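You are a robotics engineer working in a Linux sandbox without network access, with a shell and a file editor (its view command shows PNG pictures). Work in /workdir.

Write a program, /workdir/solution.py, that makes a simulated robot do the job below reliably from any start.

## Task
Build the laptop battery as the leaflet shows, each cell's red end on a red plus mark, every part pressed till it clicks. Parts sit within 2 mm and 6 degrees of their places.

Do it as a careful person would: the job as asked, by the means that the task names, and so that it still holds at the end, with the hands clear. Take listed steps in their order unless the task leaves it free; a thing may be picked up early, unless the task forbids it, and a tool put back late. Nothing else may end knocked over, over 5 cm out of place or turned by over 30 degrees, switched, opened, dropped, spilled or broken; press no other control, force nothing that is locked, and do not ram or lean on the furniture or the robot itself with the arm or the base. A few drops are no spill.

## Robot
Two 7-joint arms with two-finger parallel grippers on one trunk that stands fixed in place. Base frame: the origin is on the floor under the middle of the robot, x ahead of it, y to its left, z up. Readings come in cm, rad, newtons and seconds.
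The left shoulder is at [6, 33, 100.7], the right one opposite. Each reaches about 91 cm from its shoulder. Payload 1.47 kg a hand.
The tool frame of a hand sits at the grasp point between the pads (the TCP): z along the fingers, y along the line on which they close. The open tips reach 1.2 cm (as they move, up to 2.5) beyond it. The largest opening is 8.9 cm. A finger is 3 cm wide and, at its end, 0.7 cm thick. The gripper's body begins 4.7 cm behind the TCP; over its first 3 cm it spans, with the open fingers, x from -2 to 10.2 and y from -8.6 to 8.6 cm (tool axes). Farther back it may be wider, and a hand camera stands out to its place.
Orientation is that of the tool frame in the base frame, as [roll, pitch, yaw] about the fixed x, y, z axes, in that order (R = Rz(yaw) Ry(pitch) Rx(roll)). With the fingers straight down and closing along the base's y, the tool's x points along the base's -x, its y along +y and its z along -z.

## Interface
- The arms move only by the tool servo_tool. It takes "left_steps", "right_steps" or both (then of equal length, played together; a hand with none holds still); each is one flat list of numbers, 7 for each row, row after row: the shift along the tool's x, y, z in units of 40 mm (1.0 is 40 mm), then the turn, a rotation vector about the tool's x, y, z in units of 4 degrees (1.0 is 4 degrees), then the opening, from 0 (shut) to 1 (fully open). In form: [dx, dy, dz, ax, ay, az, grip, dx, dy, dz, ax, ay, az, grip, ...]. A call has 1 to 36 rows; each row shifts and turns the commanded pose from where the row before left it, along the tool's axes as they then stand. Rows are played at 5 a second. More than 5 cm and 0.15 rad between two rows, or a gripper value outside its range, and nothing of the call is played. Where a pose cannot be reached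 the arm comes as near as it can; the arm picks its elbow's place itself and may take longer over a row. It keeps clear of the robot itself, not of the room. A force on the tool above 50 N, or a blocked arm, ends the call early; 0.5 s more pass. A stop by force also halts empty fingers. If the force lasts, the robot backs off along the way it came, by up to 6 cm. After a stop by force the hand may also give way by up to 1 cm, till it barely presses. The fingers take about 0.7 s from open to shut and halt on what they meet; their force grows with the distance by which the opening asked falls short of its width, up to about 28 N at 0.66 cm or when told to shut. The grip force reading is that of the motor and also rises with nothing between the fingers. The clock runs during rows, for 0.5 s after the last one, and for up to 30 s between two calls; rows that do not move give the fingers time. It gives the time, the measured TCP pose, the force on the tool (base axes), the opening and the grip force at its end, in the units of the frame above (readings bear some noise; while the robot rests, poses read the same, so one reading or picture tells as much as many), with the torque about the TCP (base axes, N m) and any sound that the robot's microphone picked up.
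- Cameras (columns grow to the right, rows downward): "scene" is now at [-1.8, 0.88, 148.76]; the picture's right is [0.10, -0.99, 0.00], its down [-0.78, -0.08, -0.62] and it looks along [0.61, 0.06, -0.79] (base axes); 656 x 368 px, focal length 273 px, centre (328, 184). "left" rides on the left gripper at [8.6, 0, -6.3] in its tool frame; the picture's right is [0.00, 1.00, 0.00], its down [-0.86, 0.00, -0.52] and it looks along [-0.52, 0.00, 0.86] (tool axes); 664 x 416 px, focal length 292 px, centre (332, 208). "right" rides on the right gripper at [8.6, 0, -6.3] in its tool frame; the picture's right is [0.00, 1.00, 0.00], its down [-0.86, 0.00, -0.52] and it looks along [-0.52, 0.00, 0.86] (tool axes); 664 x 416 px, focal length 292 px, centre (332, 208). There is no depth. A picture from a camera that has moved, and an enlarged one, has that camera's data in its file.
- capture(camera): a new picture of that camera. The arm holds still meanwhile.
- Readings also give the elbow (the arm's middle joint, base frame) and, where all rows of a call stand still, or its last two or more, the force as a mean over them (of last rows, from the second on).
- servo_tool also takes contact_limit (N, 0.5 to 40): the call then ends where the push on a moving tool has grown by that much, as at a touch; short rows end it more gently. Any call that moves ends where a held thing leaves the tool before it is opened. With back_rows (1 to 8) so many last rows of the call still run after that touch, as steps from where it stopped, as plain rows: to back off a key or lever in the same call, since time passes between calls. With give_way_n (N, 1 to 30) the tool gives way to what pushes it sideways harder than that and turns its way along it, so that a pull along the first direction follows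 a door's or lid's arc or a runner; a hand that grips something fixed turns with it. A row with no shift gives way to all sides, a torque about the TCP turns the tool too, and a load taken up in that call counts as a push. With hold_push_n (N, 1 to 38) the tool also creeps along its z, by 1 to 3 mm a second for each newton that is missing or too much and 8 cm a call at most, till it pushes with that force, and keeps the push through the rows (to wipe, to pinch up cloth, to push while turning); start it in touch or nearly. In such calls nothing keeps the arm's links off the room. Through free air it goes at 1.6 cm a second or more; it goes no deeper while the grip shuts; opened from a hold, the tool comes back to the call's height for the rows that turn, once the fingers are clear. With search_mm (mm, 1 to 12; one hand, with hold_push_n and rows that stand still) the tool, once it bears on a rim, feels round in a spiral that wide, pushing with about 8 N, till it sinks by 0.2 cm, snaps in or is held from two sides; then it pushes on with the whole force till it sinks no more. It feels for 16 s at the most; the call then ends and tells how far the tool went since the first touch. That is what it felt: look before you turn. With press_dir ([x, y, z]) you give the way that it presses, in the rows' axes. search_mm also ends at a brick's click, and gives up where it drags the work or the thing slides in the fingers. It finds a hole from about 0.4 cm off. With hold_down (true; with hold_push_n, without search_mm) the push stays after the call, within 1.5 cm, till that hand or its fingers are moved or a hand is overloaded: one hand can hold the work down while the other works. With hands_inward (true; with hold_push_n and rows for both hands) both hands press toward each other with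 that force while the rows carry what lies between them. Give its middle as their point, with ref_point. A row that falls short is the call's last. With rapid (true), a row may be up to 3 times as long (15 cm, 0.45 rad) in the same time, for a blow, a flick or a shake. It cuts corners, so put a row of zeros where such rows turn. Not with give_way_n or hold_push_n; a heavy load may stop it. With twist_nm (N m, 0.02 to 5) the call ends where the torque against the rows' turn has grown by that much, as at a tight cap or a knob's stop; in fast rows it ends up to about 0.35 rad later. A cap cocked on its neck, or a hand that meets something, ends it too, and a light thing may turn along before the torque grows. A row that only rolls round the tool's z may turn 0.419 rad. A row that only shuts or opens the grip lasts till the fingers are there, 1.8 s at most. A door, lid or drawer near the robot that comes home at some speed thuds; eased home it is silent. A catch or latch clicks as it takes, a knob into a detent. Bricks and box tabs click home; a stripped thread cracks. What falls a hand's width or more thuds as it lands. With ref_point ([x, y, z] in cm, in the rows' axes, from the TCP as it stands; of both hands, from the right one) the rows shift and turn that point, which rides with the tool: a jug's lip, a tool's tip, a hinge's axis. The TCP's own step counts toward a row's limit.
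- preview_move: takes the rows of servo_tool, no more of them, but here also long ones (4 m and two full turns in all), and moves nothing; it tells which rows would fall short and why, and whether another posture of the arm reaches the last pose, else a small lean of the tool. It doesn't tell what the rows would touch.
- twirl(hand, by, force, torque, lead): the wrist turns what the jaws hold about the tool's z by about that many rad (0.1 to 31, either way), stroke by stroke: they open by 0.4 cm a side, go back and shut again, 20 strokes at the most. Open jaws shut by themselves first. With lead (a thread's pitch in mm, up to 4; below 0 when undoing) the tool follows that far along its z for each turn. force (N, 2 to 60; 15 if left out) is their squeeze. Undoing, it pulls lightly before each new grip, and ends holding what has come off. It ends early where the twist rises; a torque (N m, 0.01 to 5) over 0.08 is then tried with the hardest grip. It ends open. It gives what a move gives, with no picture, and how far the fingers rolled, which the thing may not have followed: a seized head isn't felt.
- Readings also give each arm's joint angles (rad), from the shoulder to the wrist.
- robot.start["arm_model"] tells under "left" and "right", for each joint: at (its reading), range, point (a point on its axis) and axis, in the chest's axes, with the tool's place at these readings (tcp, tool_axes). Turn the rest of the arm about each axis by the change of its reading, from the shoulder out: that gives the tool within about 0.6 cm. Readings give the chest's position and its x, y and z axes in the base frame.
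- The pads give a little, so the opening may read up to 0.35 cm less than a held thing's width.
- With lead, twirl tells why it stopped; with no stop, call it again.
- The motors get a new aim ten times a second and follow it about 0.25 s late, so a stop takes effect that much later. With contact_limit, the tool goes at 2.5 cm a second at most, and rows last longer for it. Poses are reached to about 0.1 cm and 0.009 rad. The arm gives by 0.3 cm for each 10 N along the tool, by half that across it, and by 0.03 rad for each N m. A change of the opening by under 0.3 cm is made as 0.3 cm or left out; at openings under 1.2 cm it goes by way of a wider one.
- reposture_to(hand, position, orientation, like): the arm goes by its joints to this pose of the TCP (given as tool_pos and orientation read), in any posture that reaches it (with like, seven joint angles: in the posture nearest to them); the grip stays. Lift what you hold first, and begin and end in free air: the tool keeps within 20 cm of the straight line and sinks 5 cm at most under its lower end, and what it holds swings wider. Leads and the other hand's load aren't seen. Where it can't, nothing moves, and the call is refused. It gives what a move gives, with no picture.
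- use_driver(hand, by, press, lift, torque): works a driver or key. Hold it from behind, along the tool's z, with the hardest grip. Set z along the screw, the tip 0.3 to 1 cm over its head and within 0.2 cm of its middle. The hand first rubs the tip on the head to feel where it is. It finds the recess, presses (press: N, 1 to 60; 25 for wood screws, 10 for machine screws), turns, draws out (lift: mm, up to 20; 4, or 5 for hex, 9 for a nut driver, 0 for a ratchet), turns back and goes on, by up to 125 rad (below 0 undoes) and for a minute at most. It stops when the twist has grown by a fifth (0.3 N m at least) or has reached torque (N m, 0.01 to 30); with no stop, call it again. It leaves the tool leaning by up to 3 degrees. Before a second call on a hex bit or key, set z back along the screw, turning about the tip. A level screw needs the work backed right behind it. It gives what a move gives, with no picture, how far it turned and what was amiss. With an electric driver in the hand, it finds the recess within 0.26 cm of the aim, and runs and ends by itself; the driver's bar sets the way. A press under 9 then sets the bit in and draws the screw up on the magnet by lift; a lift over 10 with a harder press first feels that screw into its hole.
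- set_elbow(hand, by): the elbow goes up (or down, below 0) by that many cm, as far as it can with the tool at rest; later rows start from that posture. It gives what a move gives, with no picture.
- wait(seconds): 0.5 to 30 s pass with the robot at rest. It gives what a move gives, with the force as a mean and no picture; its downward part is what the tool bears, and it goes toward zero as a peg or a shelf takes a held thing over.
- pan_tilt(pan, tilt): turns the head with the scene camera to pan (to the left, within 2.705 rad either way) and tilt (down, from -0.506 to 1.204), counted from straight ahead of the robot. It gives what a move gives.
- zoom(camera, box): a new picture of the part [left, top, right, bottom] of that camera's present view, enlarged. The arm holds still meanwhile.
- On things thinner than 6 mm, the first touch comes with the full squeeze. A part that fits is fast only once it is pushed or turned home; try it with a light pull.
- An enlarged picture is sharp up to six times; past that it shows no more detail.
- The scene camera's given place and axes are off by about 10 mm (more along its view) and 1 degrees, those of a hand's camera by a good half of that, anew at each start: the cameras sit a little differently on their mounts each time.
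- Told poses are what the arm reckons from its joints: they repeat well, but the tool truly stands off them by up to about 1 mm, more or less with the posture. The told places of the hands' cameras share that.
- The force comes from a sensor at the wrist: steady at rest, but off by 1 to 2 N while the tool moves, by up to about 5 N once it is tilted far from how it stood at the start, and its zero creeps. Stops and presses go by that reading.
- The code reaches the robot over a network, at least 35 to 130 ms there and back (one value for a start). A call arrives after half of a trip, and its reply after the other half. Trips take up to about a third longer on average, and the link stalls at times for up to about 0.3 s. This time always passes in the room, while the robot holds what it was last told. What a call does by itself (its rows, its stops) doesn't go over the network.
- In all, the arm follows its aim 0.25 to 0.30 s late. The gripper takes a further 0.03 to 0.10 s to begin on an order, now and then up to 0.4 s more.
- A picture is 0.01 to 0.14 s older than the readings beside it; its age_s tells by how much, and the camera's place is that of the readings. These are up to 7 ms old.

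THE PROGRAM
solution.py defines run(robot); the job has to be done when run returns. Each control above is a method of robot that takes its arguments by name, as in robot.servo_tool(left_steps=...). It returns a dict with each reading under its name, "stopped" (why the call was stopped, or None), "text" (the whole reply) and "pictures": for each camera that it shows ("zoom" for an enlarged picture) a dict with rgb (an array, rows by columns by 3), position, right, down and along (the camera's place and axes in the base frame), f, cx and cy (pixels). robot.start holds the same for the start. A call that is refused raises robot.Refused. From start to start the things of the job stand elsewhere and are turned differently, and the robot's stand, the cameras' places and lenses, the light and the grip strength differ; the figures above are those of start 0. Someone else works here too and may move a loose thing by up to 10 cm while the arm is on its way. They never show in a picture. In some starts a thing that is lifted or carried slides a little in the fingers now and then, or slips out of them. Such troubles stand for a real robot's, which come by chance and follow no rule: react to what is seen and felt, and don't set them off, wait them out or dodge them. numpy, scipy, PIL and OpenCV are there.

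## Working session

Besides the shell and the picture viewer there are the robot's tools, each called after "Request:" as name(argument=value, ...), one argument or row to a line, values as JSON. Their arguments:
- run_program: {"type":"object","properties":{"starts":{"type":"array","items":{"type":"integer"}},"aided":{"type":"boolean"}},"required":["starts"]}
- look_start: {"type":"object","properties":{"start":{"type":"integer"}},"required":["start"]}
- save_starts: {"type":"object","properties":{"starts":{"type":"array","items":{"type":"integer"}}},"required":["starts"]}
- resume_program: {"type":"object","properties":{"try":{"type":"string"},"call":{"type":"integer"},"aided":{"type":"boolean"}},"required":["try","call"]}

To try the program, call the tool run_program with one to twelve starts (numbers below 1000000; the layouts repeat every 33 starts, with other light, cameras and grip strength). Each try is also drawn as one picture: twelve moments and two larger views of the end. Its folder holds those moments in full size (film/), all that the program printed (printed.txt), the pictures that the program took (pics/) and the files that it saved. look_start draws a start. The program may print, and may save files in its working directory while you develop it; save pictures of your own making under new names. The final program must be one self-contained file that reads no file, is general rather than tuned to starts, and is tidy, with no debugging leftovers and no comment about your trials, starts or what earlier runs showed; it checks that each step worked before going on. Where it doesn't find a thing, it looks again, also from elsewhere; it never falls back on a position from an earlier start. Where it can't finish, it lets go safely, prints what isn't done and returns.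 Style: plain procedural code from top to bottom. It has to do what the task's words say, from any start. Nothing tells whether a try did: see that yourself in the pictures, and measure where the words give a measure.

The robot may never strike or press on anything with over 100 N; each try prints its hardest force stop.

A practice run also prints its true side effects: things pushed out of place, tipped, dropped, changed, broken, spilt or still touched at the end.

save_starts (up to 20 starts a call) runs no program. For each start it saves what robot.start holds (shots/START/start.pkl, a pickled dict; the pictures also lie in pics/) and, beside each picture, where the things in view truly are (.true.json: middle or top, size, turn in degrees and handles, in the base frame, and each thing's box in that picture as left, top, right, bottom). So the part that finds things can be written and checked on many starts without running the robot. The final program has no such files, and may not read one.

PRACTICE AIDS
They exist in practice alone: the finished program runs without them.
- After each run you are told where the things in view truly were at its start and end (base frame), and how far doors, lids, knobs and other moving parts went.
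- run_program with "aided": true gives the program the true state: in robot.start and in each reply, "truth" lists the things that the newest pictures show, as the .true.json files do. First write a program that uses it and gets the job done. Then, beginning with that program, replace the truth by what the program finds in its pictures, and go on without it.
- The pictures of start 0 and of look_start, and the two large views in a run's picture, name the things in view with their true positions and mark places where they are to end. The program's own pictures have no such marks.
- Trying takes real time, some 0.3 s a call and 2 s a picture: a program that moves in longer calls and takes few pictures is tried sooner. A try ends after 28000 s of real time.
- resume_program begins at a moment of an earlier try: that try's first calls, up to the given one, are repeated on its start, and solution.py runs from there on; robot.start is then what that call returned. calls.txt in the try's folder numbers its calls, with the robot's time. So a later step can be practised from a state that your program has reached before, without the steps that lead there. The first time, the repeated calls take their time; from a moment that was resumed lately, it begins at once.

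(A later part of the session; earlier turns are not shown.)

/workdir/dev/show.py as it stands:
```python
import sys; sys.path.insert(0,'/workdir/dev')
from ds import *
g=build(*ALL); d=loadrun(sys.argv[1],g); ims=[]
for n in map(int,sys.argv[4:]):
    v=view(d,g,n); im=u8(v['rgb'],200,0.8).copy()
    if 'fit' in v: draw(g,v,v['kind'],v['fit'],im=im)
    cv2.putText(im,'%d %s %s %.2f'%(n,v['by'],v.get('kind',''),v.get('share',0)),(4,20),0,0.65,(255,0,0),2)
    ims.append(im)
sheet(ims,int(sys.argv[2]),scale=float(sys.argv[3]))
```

```bash
cd /workdir; for s in 33 37; do echo "=== $s"; cat runs/024_start$s/printed.txt | cut -c1-190; done
```

```text
=== 33
[  87] prepared {'left': [61.4, 1.96, 74.85], 'right': [61.55, 1.96, 74.76]}
[ 108] SURVEY False ce ce ce bl fo li bo ce ce ce fo 
[ 108] == step 0 board call 75
[ 118] examine left board [51.9, 4.0, 75.9] v7 ERR [-0.12, -0.02, 0.01] yaw -0 tilt 0/0 sh 0.70
[ 118]  plan left w1.6 gap0.6 lean0 roll0 tip[1.4, -0.0, -0.27]
[ 130]  pick ok sh 0.77 shift [0.07, 0.0, -0.0] open 1.61 None
[ 133]  held v8 [0.0, -0.08, 0.04] [0.0, 0.5, -0.1] sh 0.93/0.93 ERR [-0.07, 0.06, -0.01] yaw -0 tilt 0/1 off [-0.1, -0.04, -0.01]
[ 139]   feel True over seat [0.01, -0.06, 0.1] [0.3, 0.4, 0.8]
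[ 141]  insert in
[ 148]   feel True over seat [0.01, -0.06, 0.14] [0.4, -0.1, 0.6]
[ 156]   press clicked [[-3.0, 2.0, 13.0], [-2.0, 2.0, 14.0], [-4.0, 1.0, 16.0]]
[ 170]  check v10 True [0.04, -0.03, 0.1] [1.1, 0.1, 0.0] sh 0.73 ERR [-0.12, -0.07, 0.15] yaw -0 tilt 0/1
[ 170] == step 1 block call 122
[ 186] examine right block [56.2, -26.8, 75.6] v15 ERR [0.04, -0.03, -0.04] yaw 0 tilt 0/0 sh 0.98
[ 186]  plan right w1.6 gap0.6 lean0 roll0 tip[0.0, -0.0, 0.33]
[ 203]  pick ok sh 1.00 shift [-0.03, 0.03, -0.0] open 1.61 None
[ 209]    TESTDROP 0.5 True [20.1, -1.6, 4.6]
[ 209]  insert LOST
[ 228] SURVEY False ce ce ce bl fo li ce ce ce fo 
[ 243] examine right block [61.2, -19.9, 75.8] v24 ERR [0.01, -0.03, -0.08] yaw 1 tilt 86/87 sh 0.93
[ 243]  plan right w2.8 gap0.6 lean8 roll7 tip[-0.0, -0.29, 0.96]
[ 258]  pick ok sh 0.96 shift [0.03, -0.01, 0.01] open 2.83 None
[ 268]   feel True over seat [-0.0, 0.01, 0.77] [-0.6, 0.6, 0.5]
[ 271]  insert SET DOWN
[ 288] examine right block [53.3, -5.6, 75.6] v29 ERR [0.06, -0.09, -0.05] yaw 1 tilt 0/0 sh 0.95
[ 288]  plan right w1.6 gap0.6 lean0 roll0 tip[-0.0, 0.0, 0.33]
[ 305]  pick ok sh 1.00 shift [-0.02, 0.06, -0.0] open 1.61 None
[ 310]  held v30 [-0.05, 0.07, 0.05] [-0.0, 0.2, -0.1] sh 0.99/0.99 ERR [0.1, -0.08, -0.09] yaw 0 tilt 1/0 off [0.07, 0.01, -0.02]
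[ 315]   feel True over seat [0.04, -0.03, 0.07] [-0.1, -0.4, 0.4]
[ 316]   feel True over seat [0.02, -0.08, -0.65] [-0.4, 1.2, -0.3]
[ 320]  insert in
[ 327]   feel True over seat [-0.01, 0.02, 0.12] [-0.2, -0.6, 0.5]
[ 336]   press clicked [[-2.0, -2.0, 14.0], [-4.0, -2.0, 17.0], [-4.0, -2.0, 18.0]]
[ 348]  check v32 True [-0.0, 0.05, -0.02] [-1.9, -0.2, 0.1] sh 0.91 ERR [0.09, -0.04, -0.06] yaw 0 tilt 0/2
[ 348] == step 2 cell call 240
[ 362] examine left cell [43.7, 15.2, 75.7] v36 ERR [-0.1, -0.01, 0.01] yaw -0 tilt 9/0 sh 0.79
[ 362]  plan left w1.8 gap0.6 lean0 roll0 tip[-0.0, 0.0, -0.35]
[ 375]  pick ok sh 0.84 shift [0.06, -0.02, 0.0] open 1.79 None
[ 380]    TESTDROP 0.5 True [-9.4, -7.0, 4.8]
[ 380]  insert LOST
[ 402] SURVEY False ce ce fo li ce ce ce ce fo 
[ 416] examine left cell [52.1, 32.3, 75.8] v44 ERR [-0.03, 0.02, 0.08] yaw 0 tilt 9/0 sh 0.79
[ 416]  plan left w1.8 gap0.6 lean0 roll0 tip[-0.0, -0.0, -0.35]
[ 429]  pick ok sh 0.86 shift [0.04, -0.0, 0.0] open 1.79 None
[ 432]  held v45 [-0.12, -0.11, 0.02] [0.0, -0.4, -0.0] sh 0.76/0.77 ERR [-0.09, -0.02, 0.01] yaw -0 tilt 6/0 off [-0.14, 0.03, -0.04]
[ 438]   feel True over seat [0.02, 0.05, 0.53] [0.7, 0.1, -0.2]
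[ 440]  insert in
[ 448]   feel True over seat [0.09, 0.0, 0.56] [0.1, 0.0, 0.8]
[ 454]   press clicked [[-0.0, 1.0, 6.0], [0.0, -0.0, 5.0], [0.0, 0.0, 5.0]]
[ 467]  check v47 True [0.03, -0.04, 0.28] [0.0, 0.4, -0.1] sh 0.75 ERR [-0.12, -0.07, 0.28] yaw -0 tilt 14/0
[ 467] == step 3 cell call 322
[ 480] examine right cell [46.7, -19.8, 75.7] v51 ERR [0.01, -0.0, -0.02] yaw -0 tilt 9/0 sh 0.87
[ 480]  plan right w1.8 gap0.6 lean0 roll0 tip[0.0, -0.0, -0.35]
[ 494]  pick ok sh 0.87 shift [0.0, -0.0, -0.0] open 1.79 None
[ 498]    HEARD thud
[ 499]    TESTDROP 0.5 True [11.2, -3.5, 5.1]
[ 499]  insert LOST
[ 518] SURVEY False ce ce fo li ce ce fo 
[ 529] examine left cell [51.8, 22.2, 75.8] v59 ERR [-0.1, 0.02, 0.07] yaw -0 tilt 9/0 sh 0.82
[ 529]  plan left w1.8 gap0.6 lean0 roll0 tip[0.0, -0.0, -0.35]
[ 542]  pick ok sh 0.86 shift [0.0, 0.03, 0.0] open 1.85 None
[ 547]  held v60 [-0.09, -0.12, 0.01] [0.0, 0.1, 0.3] sh 0.70/0.70 ERR [-0.12, -0.06, 0.11] yaw 0 tilt 12/0 off [-0.14, 0.0, -0.05]
[ 552]   feel True over seat [0.05, -0.0, 0.57] [0.5, -0.2, 0.1]
[ 555]  insert in
[ 562]   feel True over seat [0.09, 0.04, 0.55] [0.5, 0.1, 0.5]
[ 568]   press clicked [[-0.0, 1.0, 7.0], [-0.0, 1.0, 6.0], [-0.0, 1.0, 6.0]]
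[ 581]  check v62 True [0.05, 0.04, 0.19] [0.0, 0.2, -0.2] sh 0.72 ERR [-0.06, 0.01, 0.19] yaw -0 tilt 24/0
[ 581] == step 4 cell call 403
[ 595] examine left cell [54.4, 11.5, 75.7] v66 ERR [-0.09, -0.01, -0.03] yaw -1 tilt 11/0 sh 0.80
[ 595]  plan left w1.8 gap0.6 lean0 roll0 tip[0.9, -0.0, -0.35]
[ 608]  pick ok sh 0.84 shift [0.08, 0.05, 0.01] open 1.79 None
[ 611]  held v67 [-0.02, -0.11, 0.07] [0.0, -0.1, 0.1] sh 0.71/0.72 ERR [-0.11, -0.01, -0.03] yaw -0 tilt 9/0 off [-0.13, -0.05, -0.04]
[ 616]   feel True over seat [0.01, -0.01, 1.12] [0.3, 0.0, 0.2]
[ 621]   EASE to 0.41  [[-0.0, 1.0, 6.0], [-1.0, 1.0, 8.0], [-2.0, 1.0, 10.0]]
[ 625]   feel True over seat [0.02, -0.01, 1.14] [0.2, 0.0, 0.1]
[ 630]   EASE to 0.43  [[-0.0, 0.0, 7.0], [-1.0, 0.0, 8.0], [-1.0, 1.0, 9.0]]
[ 634]   feel True over seat [0.01, -0.0, 1.13] [0.2, -0.2, 0.4]
[ 639]   EASE to 0.43  [[-2.0, 2.0, 7.0], [-1.0, 0.0, 8.0], [-2.0, 1.0, 10.0]]
[ 644]   feel True over seat [0.05, -0.03, 1.12] [0.3, -0.4, 0.5]
[ 648]   EASE to 0.42  [[-0.0, 1.0, 6.0], [-2.0, 2.0, 9.0], [-2.0, 1.0, 10.0]]
[ 652]   feel True over seat [0.05, -0.01, 1.13] [0.4, -0.4, 0.4]
[ 657]   EASE to 0.43  [[-0.0, 1.0, 6.0], [-2.0, 2.0, 9.0], [-2.0, 2.0, 10.0]]
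[ 662]   feel True over seat [0.07, -0.0, 1.08] [0.3, -0.4, 0.2]
[ 666]   EASE to 0.36  [[-2.0, 2.0, 7.0], [-1.0, 1.0, 8.0], [-2.0, 2.0, 10.0]]
[ 671]   feel True over seat [0.05, 0.03, 1.13] [0.4, -0.4, 0.2]
[ 676]   EASE to 0.43  [[-1.0, 1.0, 8.0], [-2.0, 2.0, 9.0], [-2.0, 2.0, 10.0]]
[ 680]   feel True over seat [0.04, 0.02, 1.12] [0.2, -0.1, 0.4]
[ 685]   EASE to 0.43  [[-0.0, 1.0, 6.0], [-2.0, 2.0, 9.0], [-3.0, 3.0, 10.0]]
[ 689]   feel True over seat [0.04, -0.06, 1.12] [0.5, -0.4, 0.2]
[ 694]   EASE to 0.41  [[-1.0, -0.0, 6.0], [0.0, -1.0, 7.0], [-1.0, 0.0, 9.0]]
[ 699]   feel True over seat [-0.01, 0.02, 0.58] [0.5, 0.2, 0.3]
[ 701]  insert in
[ 707]   feel True over seat [0.04, -0.05, 0.98] [0.2, -0.3, 0.9]
[ 721] examine right cell [63.4, -5.0, 77.0] v71 ERR [0.01, -0.08, -0.03] yaw 1 tilt 39/4 sh 0.67
[ 721]  plan right w1.8 gap0.6 lean4 roll0 tip[0.0, -0.0, -0.35]
[ 734]  pick ok sh 0.54 shift [0.01, -0.09, 0.01] open 1.85 None
[ 736]  held v72 [-0.09, 0.02, 0.05] [-0.0, 2.8, -0.3] sh 0.68/0.68 ERR [0.07, -0.15, -0.04] yaw -0 tilt 39/3 off [0.01, 0.03, -0.06]
[ 741]   feel True over seat [0.05, -0.04, 0.69] [-0.3, -1.1, -0.6]
[ 744]  insert in
[ 751]   feel True over seat [0.04, 0.04, 0.67] [-0.3, -1.1, 0.7]
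[ 757]   press clicked [[-1.0, -1.0, 7.0], [-1.0, 0.0, 5.0], [-1.0, 0.0, 6.0]]
[ 768]  check v74 True [-0.01, -0.04, 0.23] [0.0, 0.6, 0.4] sh 0.67 ERR [-0.0, -0.03, -0.06] yaw 0 tilt 45/1
[ 768] == step 5 cell call 559
[ 778] examine right cell [69.8, -22.7, 75.7] v78 ERR [0.01, 0.03, 0.0] yaw 0 tilt 9/0 sh 0.86
[ 778]  plan right w1.8 gap0.6 lean0 roll0 tip[0.0, -0.0, -0.35]
[ 791]  pick ok sh 0.87 shift [-0.0, -0.05, -0.0] open 1.79 None
[ 794]  held v79 [-0.06, 0.07, 0.0] [-0.0, -0.2, 0.0] sh 0.67/0.67 ERR [0.02, -0.07, -0.09] yaw -0 tilt 9/0 off [0.06, 0.0, -0.04]
[ 799]   feel True over seat [0.1, 0.02, 1.07] [0.0, -1.1, 0.5]
[ 804]   EASE to -0.12  [[0.0, -1.0, 5.0], [0.0, -0.0, 5.0], [-0.0, 1.0, 4.0]]
[ 807]  insert in
[ 814]   feel True over seat [0.04, 0.04, 0.6] [0.1, -0.7, 0.7]
[ 821]   press clicked [[0.0, 0.0, 6.0], [0.0, 0.0, 6.0], [0.0, 1.0, 6.0]]
[ 832]  check v81 True [-0.03, -0.03, 0.17] [0.0, 0.5, 0.2] sh 0.71 ERR [0.02, -0.0, 0.08] yaw 0 tilt 6/1
[ 832] == step 6 cell call 611
[ 843] examine right cell [74.9, -20.5, 75.6] v85 ERR [0.01, -0.04, -0.06] yaw -1 tilt 9/0 sh 0.84
[ 843]  plan right w1.8 gap0.6 lean0 roll0 tip[-0.0, -0.0, -0.35]
[ 857]  pick ok sh 0.86 shift [-0.01, -0.02, 0.0] open 1.79 None
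[ 864]    TESTDROP 0.7 True [5.5, 3.6, 4.0]
[ 864]  insert LOST
[ 882] SURVEY False fo li ce fo 
[ 895] examine right cell [66.9, -1.9, 75.7] v93 ERR [-0.01, -0.08, -0.0] yaw 1 tilt 99/0 sh 0.84
[ 895]  plan right w6.5 gap0.3 lean21 roll0 tip[0.0, 0.73, 0.45]
[ 910]  pick ok sh 0.83 shift [0.06, 0.0, -0.0] open 6.47 None
[ 919]   feel True over seat [0.03, -0.01, 0.75] [0.1, -0.8, 0.3]
[ 922]  insert SET DOWN
[ 928] examine left cell [61.7, 7.5, 76.8] v95 FAILED sh 0.89
[ 947] SURVEY False fo li ce ce fo 
[ 954] examine left cell [61.0, 7.8, 76.8] v100 FAILED sh 0.80
[ 998] SURVEY True li ce ce fo fo 
[1013] examine right cell [51.6, -5.4, 75.6] v113 ERR [-0.02, -0.05, -0.06] yaw 0 tilt 121/0 sh 0.86
[1013]  plan right w1.8 gap0.6 lean0 roll0 tip[-0.0, -0.0, -0.35]
[1030]  pick ok sh 0.88 shift [0.01, -0.05, -0.0] open 1.85 None
[1037]  held v114 [0.12, 0.01, 0.05] [-0.0, 0.6, 0.0] sh 0.58/0.58 ERR [0.06, -0.06, -0.05] yaw -0 tilt 120/1 off [0.0, -0.05, -0.01]
[1042]   feel True over seat [0.07, 0.0, 0.55] [0.4, -0.6, 0.0]
[1045]  insert in
[1052]   feel True over seat [0.05, -0.03, 0.53] [0.0, -0.8, 1.2]
[1058]   press clicked [[-0.0, -1.0, 6.0], [-0.0, -1.0, 6.0], [-1.0, -1.0, 6.0]]
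[1070]  check v116 True [-0.02, -0.0, 0.1] [0.0, 0.5, -0.1] sh 0.72 ERR [0.05, -0.02, 0.1] yaw -0 tilt 129/0
[1070] == step 7 cell call 772
[1078] examine left cell [61.3, 7.8, 76.8] v118 FAILED sh 0.85
[1098] SURVEY False fo li ce fo 
[1106] examine left cell [61.2, 7.5, 76.8] v123 FAILED sh 0.85
[1147] SURVEY True li fo fo 
[1166] SURVEY False fo li fo 
[1208] SURVEY True li ce fo fo 
[1215] examine left cell [61.1, 7.3, 76.8] v148 FAILED sh 0.87
[1234] SURVEY False fo li ce fo 
[1241] examine left cell [61.2, 7.5, 76.8] v153 FAILED sh 0.83
[1286] SURVEY True li fo fo 
[1304] SURVEY False fo li fo 
[1348] SURVEY True li fo fo 
[1368] SURVEY False fo li fo 
[1412] SURVEY True li fo fo 
[1431] SURVEY False fo li fo 
[1476] SURVEY True li fo fo 
[1496] SURVEY False fo li fo 
[1538] SURVEY True li ce fo fo 
[1546] examine left cell [60.8, 7.6, 76.8] v220 FAILED sh 0.80
[1565] SURVEY False fo li ce fo 
[1573] examine left cell [61.2, 7.5, 76.8] v225 FAILED sh 0.83
[1618] SURVEY True li fo fo 
[1639] SURVEY False fo li fo 
[1682] SURVEY True li ce fo fo 
Not done: cell, lid, foot, foot
real 2249 s, cpu 272 {'reposture_to': [301.0, 779.0], 'servo_tool': [670.0, 948.0], 'capture': [183.0, 170.0], 'zoom': [81.0, 75.0]}
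=== 37
[  86] prepared {'left': [51.5, 2.08, 74.63], 'right': [51.5, 1.99, 74.79]}
[ 106] SURVEY False ce fo ce bl li ce bo ce ce ce fo 
[ 106] == step 0 board call 75
[ 116] examine left board [42.1, 4.1, 75.8] v7 ERR [0.05, 0.1, -0.08] yaw -0 tilt 0/0 sh 0.71
[ 116]  plan left w1.6 gap0.6 lean0 roll-0 tip[1.4, -0.0, -0.12]
[ 129]  pick ok sh 0.77 shift [-0.04, -0.04, -0.01] open 1.59 None
[ 131]  held v8 [-0.08, 0.11, 0.06] [0.0, 0.6, 0.1] sh 0.92/0.94 ERR [0.01, 0.06, -0.2] yaw -0 tilt 1/1 off [0.1, 0.06, 0.03]
[ 136]   feel True over seat [0.07, -0.02, 0.19] [-0.3, -0.1, 1.0]
[ 139]  insert in
[ 145]   feel True over seat [0.02, -0.04, 0.13] [-0.1, 0.1, 0.5]
[ 153]   press clicked [[-2.0, 2.0, 15.0], [-3.0, 2.0, 17.0], [-3.0, 2.0, 17.0]]
[ 167]  check v10 True [0.04, 0.08, -0.05] [1.6, 0.5, 0.1] sh 0.71 ERR [0.07, 0.04, -0.22] yaw 0 tilt 0/2
[ 167] == step 1 block call 122
[ 184] examine right block [58.3, -26.0, 75.6] v15 ERR [-0.02, 0.03, -0.03] yaw -0 tilt 0/0 sh 0.98
[ 184]  plan right w1.6 gap0.6 lean0 roll0 tip[-0.0, -0.0, 0.33]
[ 200]  pick ok sh 1.00 shift [-0.01, -0.01, 0.0] open 1.59 None
[ 207]  held v16 [0.07, -0.01, 0.04] [0.0, 0.2, 0.1] sh 0.99/0.99 ERR [-0.04, -0.08, 0.03] yaw 0 tilt 1/0 off [-0.04, -0.03, -0.0]
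[ 212]   feel True over seat [0.01, 0.06, 0.14] [0.4, 1.3, 1.0]
[ 217]  insert in
[ 224]   feel True over seat [0.04, 0.03, 0.11] [0.0, 1.0, 1.4]
[ 231]   press clicked [[-3.0, -1.0, 14.0], [-4.0, -2.0, 16.0], [-3.0, -2.0, 16.0]]
[ 243]  check v18 True [-0.08, 0.06, 0.01] [-2.3, 0.4, 0.5] sh 0.89 ERR [-0.07, -0.03, 0.0] yaw 0 tilt 0/2
[ 243] == step 2 cell call 174
[ 251] examine right cell [34.8, -11.3, 75.7] v22 ERR [-0.11, 0.02, 0.03] yaw 0 tilt 9/0 sh 0.86
[ 251]  plan right w1.8 gap0.6 lean0 roll0 tip[0.0, -0.0, -0.35]
[ 265]  pick ok sh 0.87 shift [0.01, 0.0, 0.0] open 1.8 None
[ 270]  held v23 [-0.09, -0.03, -0.42] [-0.0, -0.3, 0.2] sh 0.60/0.67 ERR [-0.03, -0.03, 0.02] yaw 0 tilt 2/0 off [-0.04, 0.06, -0.02]
[ 275]   feel True over seat [0.01, -0.02, 0.6] [0.0, 0.5, -0.1]
[ 278]  insert in
[ 285]   feel True over seat [0.08, 0.02, 0.52] [-0.1, 0.4, 1.0]
[ 291]   press clicked [[-1.0, -0.0, 7.0], [-0.0, 0.0, 6.0], [-0.0, -0.0, 6.0]]
[ 303]  check v25 True [-0.02, -0.03, 0.18] [0.0, 0.4, -0.4] sh 0.69 ERR [-0.02, 0.01, 0.12] yaw -0 tilt 2/0
[ 303] == step 3 cell call 218
[ 316] examine left cell [40.3, 16.3, 75.6] v29 ERR [0.05, 0.02, -0.12] yaw -0 tilt 9/0 sh 0.85
[ 316]  plan left w1.8 gap0.6 lean0 roll0 tip[-0.0, 0.0, -0.35]
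[ 330]  pick ok sh 0.86 shift [-0.04, -0.06, 0.0] open 1.8 None
[ 332]  held v30 [-0.03, 0.05, 0.0] [-0.0, 0.4, 0.3] sh 0.68/0.69 ERR [0.04, 0.0, -0.12] yaw 0 tilt 9/0 off [0.06, 0.02, -0.06]
[ 338]   feel True over seat [0.03, 0.01, 0.55] [0.3, -0.3, -0.7]
[ 341]  insert in
[ 348]   feel True over seat [0.03, 0.0, 0.57] [0.5, -0.4, 0.8]
[ 354]   press clicked [[-0.0, 1.0, 6.0], [-0.0, -0.0, 6.0], [0.0, -1.0, 5.0]]
[ 367]  check v32 True [-0.01, 0.04, 0.04] [0.0, 0.1, -0.1] sh 0.66 ERR [0.03, 0.09, -0.18] yaw -0 tilt 13/0
[ 367] == step 4 cell call 263
[ 382] examine right cell [53.3, -16.4, 75.7] v36 ERR [-0.03, -0.02, -0.04] yaw -0 tilt 2/0 sh 0.82
[ 382]  plan right w1.8 gap0.6 lean0 roll0 tip[-0.0, -0.0, -0.35]
[ 396]  pick ok sh 0.85 shift [0.06, -0.01, 0.0] open 1.84 None
[ 400]    TESTDROP 1.0 True [6.9, 2.1, 3.9]
[ 400]  insert LOST
[ 420] SURVEY False ce fo li ce ce ce fo 
[ 435] examine right cell [53.6, -4.9, 76.7] v44 ERR [-0.02, 0.0, 0.13] yaw 1 tilt 23/6 sh 0.65
[ 435]  plan right w1.8 gap0.6 lean6 roll0 tip[0.0, 0.0, -0.35]
[ 448]  pick ok sh 0.52 shift [0.06, -0.24, 0.03] open 1.84 None
[ 450]  held v45 [-0.03, -0.02, 0.05] [-0.0, 3.4, -0.4] sh 0.66/0.71 ERR [-0.04, -0.28, 0.19] yaw -1 tilt 24/4 off [-0.05, -0.05, 0.01]
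[ 455]   feel True over seat [0.01, -0.01, 1.27] [-0.2, 0.1, 1.0]
[ 461]   EASE to 0.20  [[0.0, -3.0, 6.0], [-0.0, -2.0, 8.0], [-2.0, -2.0, 10.0]]
[ 464]  insert in
[ 471]   feel True over seat [0.04, 0.04, 0.79] [0.5, -0.1, 1.3]
[ 489]    STOPPED stopped in row 1 (right hand): the force on the tool passed its limit at 50 N (the readings are from after the stop); the commanded pose is now the me
[ 489]   press clicked [[-4.0, -3.0, 34.0], [-3.0, -3.0, 35.0], [-0.0, -0.0, 3.0]]
[ 501]  check v47 True [-0.08, 0.01, 0.09] [0.0, -0.0, 0.5] sh 0.70 ERR [-0.01, -0.03, 0.13] yaw -1 tilt 29/0
[ 501] == step 5 cell call 370
[ 517] examine left cell [55.9, 17.2, 75.4] v51 ERR [0.04, 0.11, -0.27] yaw -0 tilt 9/0 sh 0.85
[ 517]  plan left w1.8 gap0.6 lean0 roll0 tip[-0.9, -0.0, -0.35]
[ 534]  pick ok sh 0.85 shift [0.0, -0.07, 0.01] open 1.8 None
[ 540]  held v52 [0.05, 0.07, -0.0] [-0.0, 0.1, 0.1] sh 0.70/0.72 ERR [0.07, 0.03, -0.22] yaw 0 tilt 9/0 off [0.06, -0.01, -0.05]
[ 546]   feel True over seat [0.06, 0.01, 0.47] [0.4, -0.3, 0.0]
[ 548]  insert in
[ 555]   feel True over seat [0.04, 0.0, 0.56] [0.4, -0.3, 0.7]
[ 561]   press clicked [[-0.0, 0.0, 7.0], [-0.0, -0.0, 6.0], [-0.0, -1.0, 6.0]]
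[ 574]  check v54 True [-0.01, 0.01, 0.22] [0.0, 0.0, 0.2] sh 0.70 ERR [0.01, 0.08, -0.0] yaw 0 tilt 14/0
[ 574] == step 6 cell call 415
[ 588] examine left cell [63.4, 24.5, 75.5] v58 ERR [0.03, 0.03, -0.17] yaw 0 tilt 9/0 sh 0.87
[ 588]  plan left w1.8 gap0.6 lean0 roll0 tip[-0.0, -0.0, -0.35]
[ 601]  pick ok sh 0.85 shift [0.02, -0.02, 0.0] open 1.8 None
[ 603]  held v59 [0.04, 0.09, 0.02] [-0.0, 0.6, -0.1] sh 0.62/0.62 ERR [0.08, 0.04, -0.2] yaw -0 tilt 8/1 off [0.08, 0.03, -0.03]
[ 609]   feel True over seat [0.04, -0.02, 0.52] [0.7, -0.1, -0.4]
[ 611]  insert in
[ 618]   feel True over seat [0.01, -0.05, 0.57] [0.5, -0.4, 0.8]
[ 624]   press clicked [[0.0, -0.0, 6.0], [-0.0, -0.0, 6.0], [0.0, -0.0, 6.0]]
[ 637]  check v61 True [0.02, -0.01, 0.15] [0.0, 0.4, -0.0] sh 0.70 ERR [-0.01, 0.06, -0.07] yaw -0 tilt 12/0
[ 637] == step 7 cell call 459
[ 651] examine right cell [63.8, -24.0, 75.8] v65 ERR [-0.07, 0.01, 0.05] yaw -0 tilt 9/0 sh 0.86
[ 651]  plan right w1.8 gap0.6 lean0 roll0 tip[-0.0, 0.0, -0.35]
[ 664]  pick ok sh 0.86 shift [0.01, 0.03, -0.0] open 1.8 None
[ 669]  held v66 [0.01, 0.03, 0.02] [-0.0, 0.3, 0.0] sh 0.67/0.69 ERR [0.01, -0.01, -0.04] yaw 0 tilt 10/0 off [0.01, -0.01, -0.02]
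[ 675]   feel True over seat [0.05, -0.02, 0.58] [1.2, 0.1, -0.9]
[ 677]  insert in
[ 684]   feel True over seat [-0.02, 0.01, 0.54] [0.8, -0.2, 0.9]
[ 690]   press clicked [[-1.0, -0.0, 6.0], [0.0, -0.0, 6.0], [-0.0, 0.0, 6.0]]
[ 702]  check v68 True [-0.05, -0.06, 0.24] [0.0, 0.1, 0.1] sh 0.72 ERR [-0.08, -0.05, 0.18] yaw -0 tilt 3/0
[ 702] == step 8 lid call 504
[ 714] examine left lid [61.7, 2.1, 75.3] v72 ERR [0.04, 0.1, -0.15] yaw 0 tilt 0/1 sh 0.83
[ 714]  plan left w2.0 gap0.6 lean1 roll1 tip[0.0, 0.0, 0.91]
[ 728]  pick ok sh 0.96 shift [-0.01, -0.03, 0.01] open 2.0 None
[ 730]    STOPPED stopped (left hand): the held thing left the tool; the commanded pose is now the measured one
[ 730]  insert LOST
[ 748] SURVEY False fo fo li 
[ 759] examine left lid [51.5, 2.1, 76.6] v80 ERR [0.04, 0.07, -0.12] yaw -0 tilt 0/1 sh 0.80
[ 769]   feel True over seat [0.01, 0.0, 0.12] [0.4, -0.4, 1.0]
[ 780]   press clicked [[-4.0, 3.0, 21.0], [-4.0, 2.0, 22.0], [-3.0, 2.0, 23.0]]
[ 794]  check v81 True [-0.02, 0.1, -0.01] [1.0, 0.2, 0.0] sh 0.82 ERR [-0.01, 0.1, -0.17] yaw 0 tilt 0/1
[ 794] == step 9 foot call 573
[ 809] examine left foot [49.2, 34.8, 75.2] v86 ERR [-0.0, 0.08, -0.13] yaw -1 tilt 0/0 sh 0.90
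[ 809]  plan left w1.6 gap0.6 lean0 roll-0 tip[-0.0, 0.0, -0.12]
[ 824]  pick ok sh 0.93 shift [0.02, -0.0, 0.0] open 1.56 None
[ 827]  held v87 [-0.02, -0.06, 0.01] [-0.0, -0.6, -0.0] sh 0.89/0.89 ERR [-0.05, 0.05, -0.3] yaw -0 tilt 1/0 off [0.06, 0.05, -0.04]
[ 833]   feel True over seat [0.01, 0.02, -0.02] [0.4, -0.3, 1.4]
[ 835]  insert in
[ 843]   feel True over seat [0.01, -0.04, 0.11] [0.6, -0.5, 1.2]
[ 851]   press clicked [[-3.0, 2.0, 16.0], [-3.0, 2.0, 17.0], [-3.0, 1.0, 18.0]]
[ 862]  check v89 True [0.03, 0.05, -0.07] [0.5, 0.0, -0.3] sh 0.84 ERR [-0.05, 0.05, -0.19] yaw -0 tilt 0/0
[ 862] == step 10 foot call 623
[ 878] examine right foot [65.0, -17.4, 75.3] v94 ERR [-0.01, 0.02, -0.0] yaw -0 tilt 0/0 sh 0.90
[ 878]  plan right w1.6 gap0.6 lean0 roll0 tip[0.0, 0.0, -0.12]
[ 892]  pick ok sh 0.90 shift [0.01, 0.02, 0.0] open 1.52 None
[ 895]  held v95 [0.11, 0.02, 0.18] [0.0, -8.2, -0.0] sh 0.84/0.96 ERR [-0.04, -0.0, 0.02] yaw -0 tilt 1/8 off [-0.02, -0.02, 0.03]
[ 899]    STOPPED stopped in row 8 (right hand): the held thing left the tool; the commanded pose is now the measured one
[ 899]   feel True over seat [0.04, -0.01, 3.1] [1.0, 0.1, 0.4]
[ 902]  insert SET DOWN
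[ 915] examine right foot [58.5, 0.5, 75.3] v100 ERR [0.01, -0.05, -0.01] yaw -0 tilt 0/0 sh 0.92
[ 915]  plan right w1.6 gap0.6 lean0 roll0 tip[0.0, -0.0, -0.12]
[ 929]  pick ok sh 0.91 shift [-0.01, -0.02, 0.0] open 1.56 None
[ 933]    TESTDROP 0.5 True [5.0, 3.9, 6.1]
[ 937]  insert LOST
[ 954] SURVEY False fo 
[ 969] examine right foot [58.8, -3.1, 75.6] v109 ERR [-0.0, -0.02, -0.03] yaw -0 tilt 90/90 sh 0.90
[ 969]  plan right w2.4 gap0.6 lean7 roll-0 tip[0.0, 0.42, 0.95]
[ 988]  pick ok sh 0.91 shift [0.02, -0.02, 0.0] open 2.32 None
[ 999]   feel True over seat [-0.02, 0.06, 0.73] [1.3, 3.3, 1.8]
[1002]  insert SET DOWN
[1012] examine right foot [52.4, -4.5, 77.8] v111 FAILED sh 0.72
[1029] SURVEY False fo 
[1045] examine right foot [43.3, -5.4, 75.4] v119 ERR [-0.01, -0.03, 0.09] yaw 0 tilt 180/0 sh 0.82
[1045]  plan right w1.6 gap0.6 lean0 roll0 tip[0.0, -0.0, -0.12]
[1062]  pick ok sh 0.87 shift [-0.01, -0.05, 0.0] open 1.52 None
[1064]  held v120 [-0.06, -0.05, -0.01] [0.0, 1.1, 0.0] sh 0.81/0.81 ERR [0.02, -0.05, -0.07] yaw -0 tilt 179/1 off [-0.05, 0.01, 0.01]
[1070]   feel True over seat [0.04, -0.06, -0.04] [1.8, 0.0, 0.8]
[1072]  insert in
[1080]   feel True over seat [-0.02, -0.01, -0.08] [1.5, 0.0, 1.3]
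[1096]   press SILENT [[-4.0, -2.0, 34.0], [-3.0, -2.0, 35.0], [-4.0, -2.0, 37.0]]
[1115] examine right foot [51.5, -6.6, 77.8] v125 ERR [0.01, 0.02, 0.01] yaw 0 tilt 180/0 sh 0.76
[1115]  plan right w2.4 gap0.6 lean7 roll0 tip[-0.0, 0.98, 0.17]
[1135]  pick ok sh 0.85 shift [-0.01, -0.04, 0.0] open 2.4 None
[1145]   feel True over seat [0.05, -0.02, 0.86] [0.2, 1.0, 0.5]
[1148]  insert SET DOWN
[1164] examine left foot [37.6, 1.8, 75.5] v130 ERR [0.06, 0.06, -0.11] yaw -1 tilt 90/90 sh 0.88
[1164]  plan left w2.4 gap0.6 lean7 roll-0 tip[-0.0, 0.42, 0.95]
[1183]  pick ok sh 0.86 shift [-0.03, 0.09, 0.0] open 2.32 None
[1192]   feel True over seat [-0.03, 0.02, 1.06] [-0.1, -1.1, 2.9]
[1195]  insert SET DOWN
[1213] examine right foot [39.2, -5.6, 75.3] v135 ERR [-0.06, 0.04, -0.0] yaw 0 tilt 0/0 sh 0.91
[1213]  plan right w1.6 gap0.6 lean0 roll-0 tip[-0.0, -0.0, -0.12]
[1228]  pick ok sh 0.92 shift [0.0, -0.04, 0.0] open 1.52 None
[1230]  held v136 [-0.01, -0.09, -0.04] [-0.0, -0.6, -0.1] sh 0.97/0.97 ERR [-0.02, 0.0, -0.1] yaw -0 tilt 1/1 off [-0.09, -0.01, -0.05]
[1236]   feel True over seat [0.03, 0.04, -0.03] [1.0, -0.5, 1.1]
[1238]  insert in
[1246]   feel True over seat [0.0, 0.06, 0.06] [1.0, -0.1, 1.1]
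[1254]   press clicked [[-3.0, -2.0, 16.0], [-4.0, -2.0, 17.0], [-4.0, -2.0, 18.0]]
[1266]  check v138 True [-0.03, 0.06, -0.02] [0.2, 0.1, 0.1] sh 0.89 ERR [-0.06, 0.03, 0.02] yaw -0 tilt 0/0
The battery is built.
real 1705 s, cpu 110 {'reposture_to': [173.0, 520.0], 'servo_tool': [570.0, 929.0], 'capture': [41.0, 39.0], 'zoom': [113.0, 102.0]}
```

```bash
cd /workdir; for s in 34 39 38; do echo "=== $s"; grep -v "feel\|press clicked\|insert in" runs/024_start$s/printed.txt | cut -c1-150 | (if [ $s = 38 ]; then tail -42; else head -22; fi); done; grep -h -A7 "step 1 block" runs/024_start{36,38,40}/printed.txt | grep -i "feel\|ease"; ls runs/024_start34
```

```text
=== 34
[  91] prepared {'left': [61.44, 1.95, 74.69], 'right': [61.45, 2.05, 74.75]}
[ 112] SURVEY False ce ce bl li fo bo ce ce ce ce fo 
[ 112] == step 0 board call 75
[ 123] examine left board [51.9, 4.0, 75.8] v7 ERR [-0.06, -0.02, -0.1] yaw -0 tilt 0/0 sh 0.69
[ 123]  plan left w1.6 gap0.6 lean0 roll-0 tip[1.4, -0.0, -0.12]
[ 136]  pick ok sh 0.78 shift [0.05, -0.06, 0.0] open 1.6 None
[ 141]    TESTDROP 1.0 True [0.1, -0.0, 3.5]
[ 141]  insert LOST
[ 164] SURVEY False fo ce ce ce li ce bo ce ce bl fo 
[ 176] examine left board [61.8, 3.5, 76.0] v15 ERR [-0.06, -0.07, -0.18] yaw 1 tilt 62/58 sh 0.76
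[ 176]  plan NO PLAN
[ 186] examine left board [61.9, 3.5, 76.0] v18 ERR [-0.04, -0.09, -0.16] yaw 0 tilt 62/58 sh 0.77
[ 186]  plan NO PLAN
[ 196] examine left board [61.9, 3.5, 76.1] v21 ERR [-0.01, -0.06, -0.12] yaw 1 tilt 62/62 sh 0.80
[ 196]  plan NO PLAN
[ 206] examine left board [61.9, 3.5, 76.1] v24 ERR [-0.01, -0.06, -0.13] yaw 1 tilt 62/62 sh 0.80
[ 206]  plan NO PLAN
[ 215] examine left board [61.9, 3.6, 76.0] v27 ERR [-0.04, -0.05, -0.16] yaw 1 tilt 62/62 sh 0.80
[ 215]  plan NO PLAN
[ 225] examine left board [61.9, 3.5, 76.1] v30 ERR [-0.03, -0.08, -0.15] yaw 0 tilt 62/58 sh 0.77
[ 225]  plan NO PLAN
[ 235] examine left board [61.9, 3.5, 76.1] v33 ERR [-0.02, -0.06, -0.14] yaw 1 tilt 62/62 sh 0.80
=== 39
[  84] prepared {'left': [61.43, -3.02, 74.83], 'right': [61.51, -3.03, 74.77]}
[ 105] SURVEY False ce ce li ce bo ce ce ce bl fo fo 
[ 105] == step 0 board call 75
[ 117] examine right board [52.0, -1.0, 75.9] v7 ERR [-0.02, -0.02, -0.01] yaw -0 tilt 0/1 sh 0.71
[ 117]  plan right w1.6 gap0.6 lean1 roll1 tip[1.4, -0.0, -0.27]
[ 130]  pick ok sh 0.77 shift [0.04, 0.02, -0.0] open 1.6 None
[ 134]    TESTDROP 0.93 True [-0.1, -0.6, 3.5]
[ 134]  insert LOST
[ 156] SURVEY False ce ce li ce bo ce ce ce bl fo fo 
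[ 164] examine right board [61.8, -2.3, 75.5] v13 FAILED sh 0.96
[ 186] SURVEY False ce ce li ce bo ce ce ce bl fo fo 
[ 194] examine right board [62.3, -2.6, 75.5] v18 FAILED sh 0.82
[ 240] SURVEY True ce li ce ce bo ce ce ce bl fo fo 
[ 247] examine right board [61.8, -2.2, 75.5] v29 FAILED sh 0.96
[ 269] SURVEY False ce ce li ce ce ce ce bl fo fo 
[ 313] SURVEY True ce ce li ce bo ce ce ce bl fo fo 
[ 319] examine right board [61.8, -1.5, 75.5] v44 FAILED sh 0.97
[ 343] SURVEY False ce ce li ce bo ce ce ce bl fo fo 
[ 353] examine right board [62.3, -2.6, 75.5] v49 FAILED sh 0.86
[ 398] SURVEY True ce li ce ce bo ce ce ce bl fo fo 
[ 406] examine right board [61.8, -2.2, 75.5] v60 FAILED sh 0.96
[ 427] SURVEY False ce ce li ce bo ce ce ce bl fo fo 
=== 38
[ 987] == step 8 lid call 681
[1001] examine right lid [76.7, -3.0, 75.4] v114 ERR [-0.04, -0.01, -0.04] yaw -0 tilt 0/1 sh 0.88
[1001]  plan right w2.0 gap0.6 lean28 roll1 tip[3.92, -0.0, 1.52]
[1015]  pick ok sh 0.91 shift [-0.01, 0.02, 0.01] open 2.0 None
[1019]    TESTDROP 0.7 True [3.0, 3.8, 6.7]
[1019]  insert LOST
[1038] SURVEY False fo li fo 
[1054] examine right lid [66.4, -2.5, 76.5] v122 FAILED sh 0.47
[1073] SURVEY False fo li fo 
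[1087] examine right lid [66.4, -2.5, 76.5] v129 FAILED sh 0.47
[1126] SURVEY True fo li fo 
[1142] examine right lid [66.3, -2.7, 76.5] v142 FAILED sh 0.48
[1161] SURVEY False fo li fo 
[1169] examine right lid [70.3, -2.3, 76.6] v147 FAILED sh 0.88
[1208] SURVEY True fo li fo 
[1224] examine right lid [66.3, -2.6, 76.5] v160 FAILED sh 0.47
[1243] SURVEY False fo li fo 
[1251] examine right lid [70.3, -2.4, 76.6] v165 FAILED sh 0.86
[1293] SURVEY True fo li fo 
[1308] examine right lid [66.3, -2.2, 76.5] v178 FAILED sh 0.47
[1328] SURVEY False fo li fo 
[1341] examine right lid [66.5, -2.5, 76.5] v185 FAILED sh 0.47
[1382] SURVEY True fo li fo 
[1398] examine right lid [66.3, -2.7, 76.5] v198 FAILED sh 0.47
[1418] SURVEY False fo li fo 
[1426] examine right lid [70.3, -2.3, 76.6] v203 FAILED sh 0.90
[1467] SURVEY True fo li fo 
[1475] examine right lid [66.3, -2.6, 76.5] v214 FAILED sh 0.90
[1494] SURVEY False fo li fo 
[1510] examine right lid [66.5, -2.5, 76.5] v221 FAILED sh 0.47
[1552] SURVEY True fo li fo 
[1567] examine right lid [66.3, -2.7, 76.5] v234 FAILED sh 0.47
[1588] SURVEY False fo li fo 
[1594] examine right lid [70.3, -2.3, 76.6] v239 FAILED sh 0.89
[1634] SURVEY True fo li fo 
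[1650] examine right lid [66.3, -2.3, 76.5] v252 FAILED sh 0.47
[1671] SURVEY False fo fo 
[1710] SURVEY True fo li fo 
[1724] examine right lid [66.2, -2.4, 76.5] v269 FAILED sh 0.48
[1744] SURVEY False fo fo 
Not done: lid, foot, foot
real 2210 s, cpu 241 {'reposture_to': [327.0, 859.0], 'servo_tool': [636.0, 845.0], 'capture': [178.0, 159.0], 'zoom': [110.0, 100.0]}
[ 206]   feel True over seat [0.03, 0.01, 1.18] [-0.8, 1.2, 2.1]
[ 210]   feel True over seat [0.09, 0.05, 0.11] [0.1, -0.1, 0.5]
[ 223]   feel True over seat [0.02, -0.03, 0.12] [-0.3, -0.1, 0.7]
calls.txt
film
film.png
log.pkl
pics
printed.txt
snap0.pkl
solution.py
```

```bash
cd /workdir; grep -h "TESTDROP" runs/024_start*/printed.txt | wc -l; for s in 36 40; do echo "=== $s"; grep "TESTDROP\|SET DOWN\|FAILED\|EASE\|NO PLAN\|STOPPED\|built" runs/024_start$s/printed.txt | cut -c1-130; done; python3 dev/show.py 024_start34 3 0.75 12 13 14 15 16 17
```

```text
19
=== 36
[ 137]    TESTDROP 0.85 True [-0.3, -1.4, 3.5]
[ 193]   EASE to 0.67  [[-1.0, -1.0, 6.0], [-2.0, -2.0, 8.0], [-2.0, -1.0, 9.0]]
[ 201]   EASE to 0.66  [[-0.0, -1.0, 5.0], [-2.0, -0.0, 8.0], [-3.0, -1.0, 9.0]]
[ 272]    TESTDROP 0.5 True [11.9, -8.3, 5.2]
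[ 792]    TESTDROP 0.93 True [1.7, 1.0, 5.9]
The battery is built.
=== 40
[ 277]    TESTDROP 0.5 True [-10.2, -4.8, 4.6]
[ 326]  pick FAILED sh 0.87 shift [-0.03, -0.03, -0.0] open 3.0 None
[ 333] examine left cell [58.4, 8.0, 75.7] v32 FAILED sh 0.72
[ 804]    TESTDROP 1.0 True [3.9, -0.0, 6.4]
[ 922]    TESTDROP 1.0 True [-8.7, -0.0, 6.2]
The battery is built.
```

View /workdir/pics/m.png

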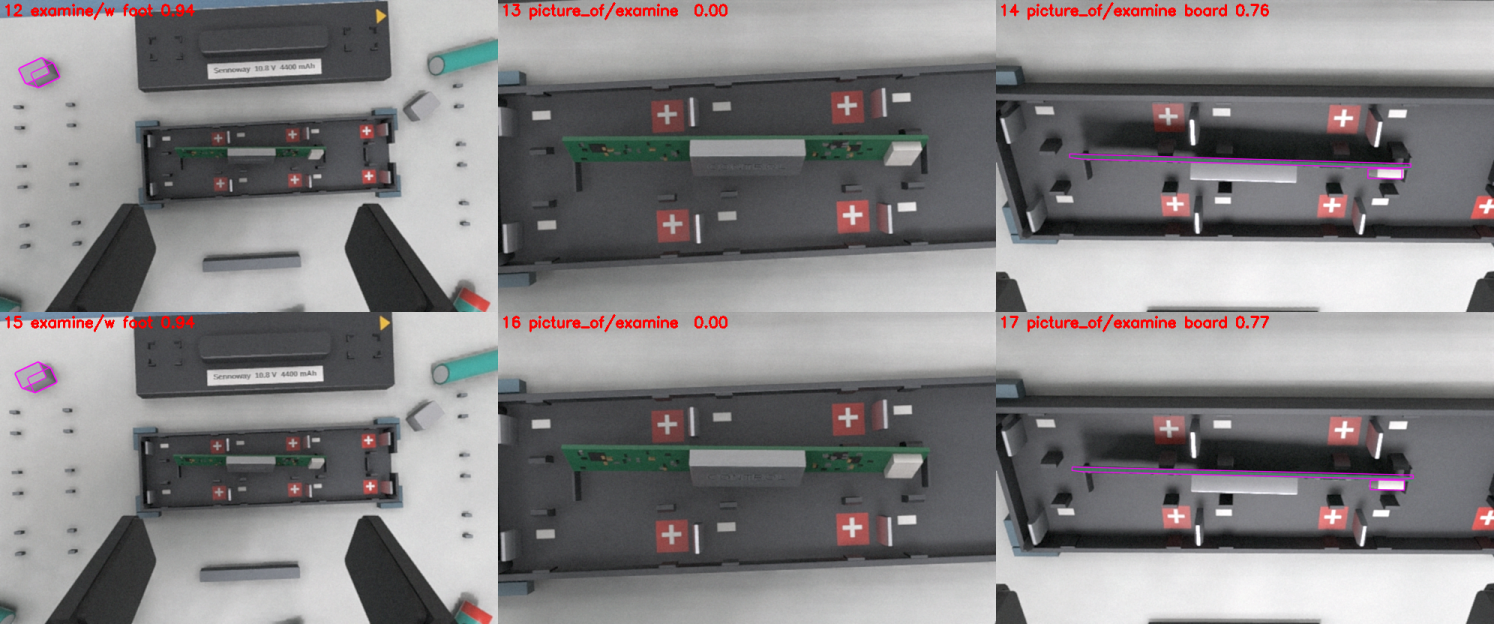

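```bash
cd /workdir; python3 dev/show.py 024_start39 3 0.75 8 10 12 17 28 43; cp pics/m.png pics/m39.png; python3 dev/show.py 024_start38 3 0.75 115 117 119 120 121 146; cp pics/m.png pics/m38.png; python3 dev/show.py 024_start35 3 0.75 12 13 14; cp pics/m.png pics/m35.png
```

```text
(no output)
```

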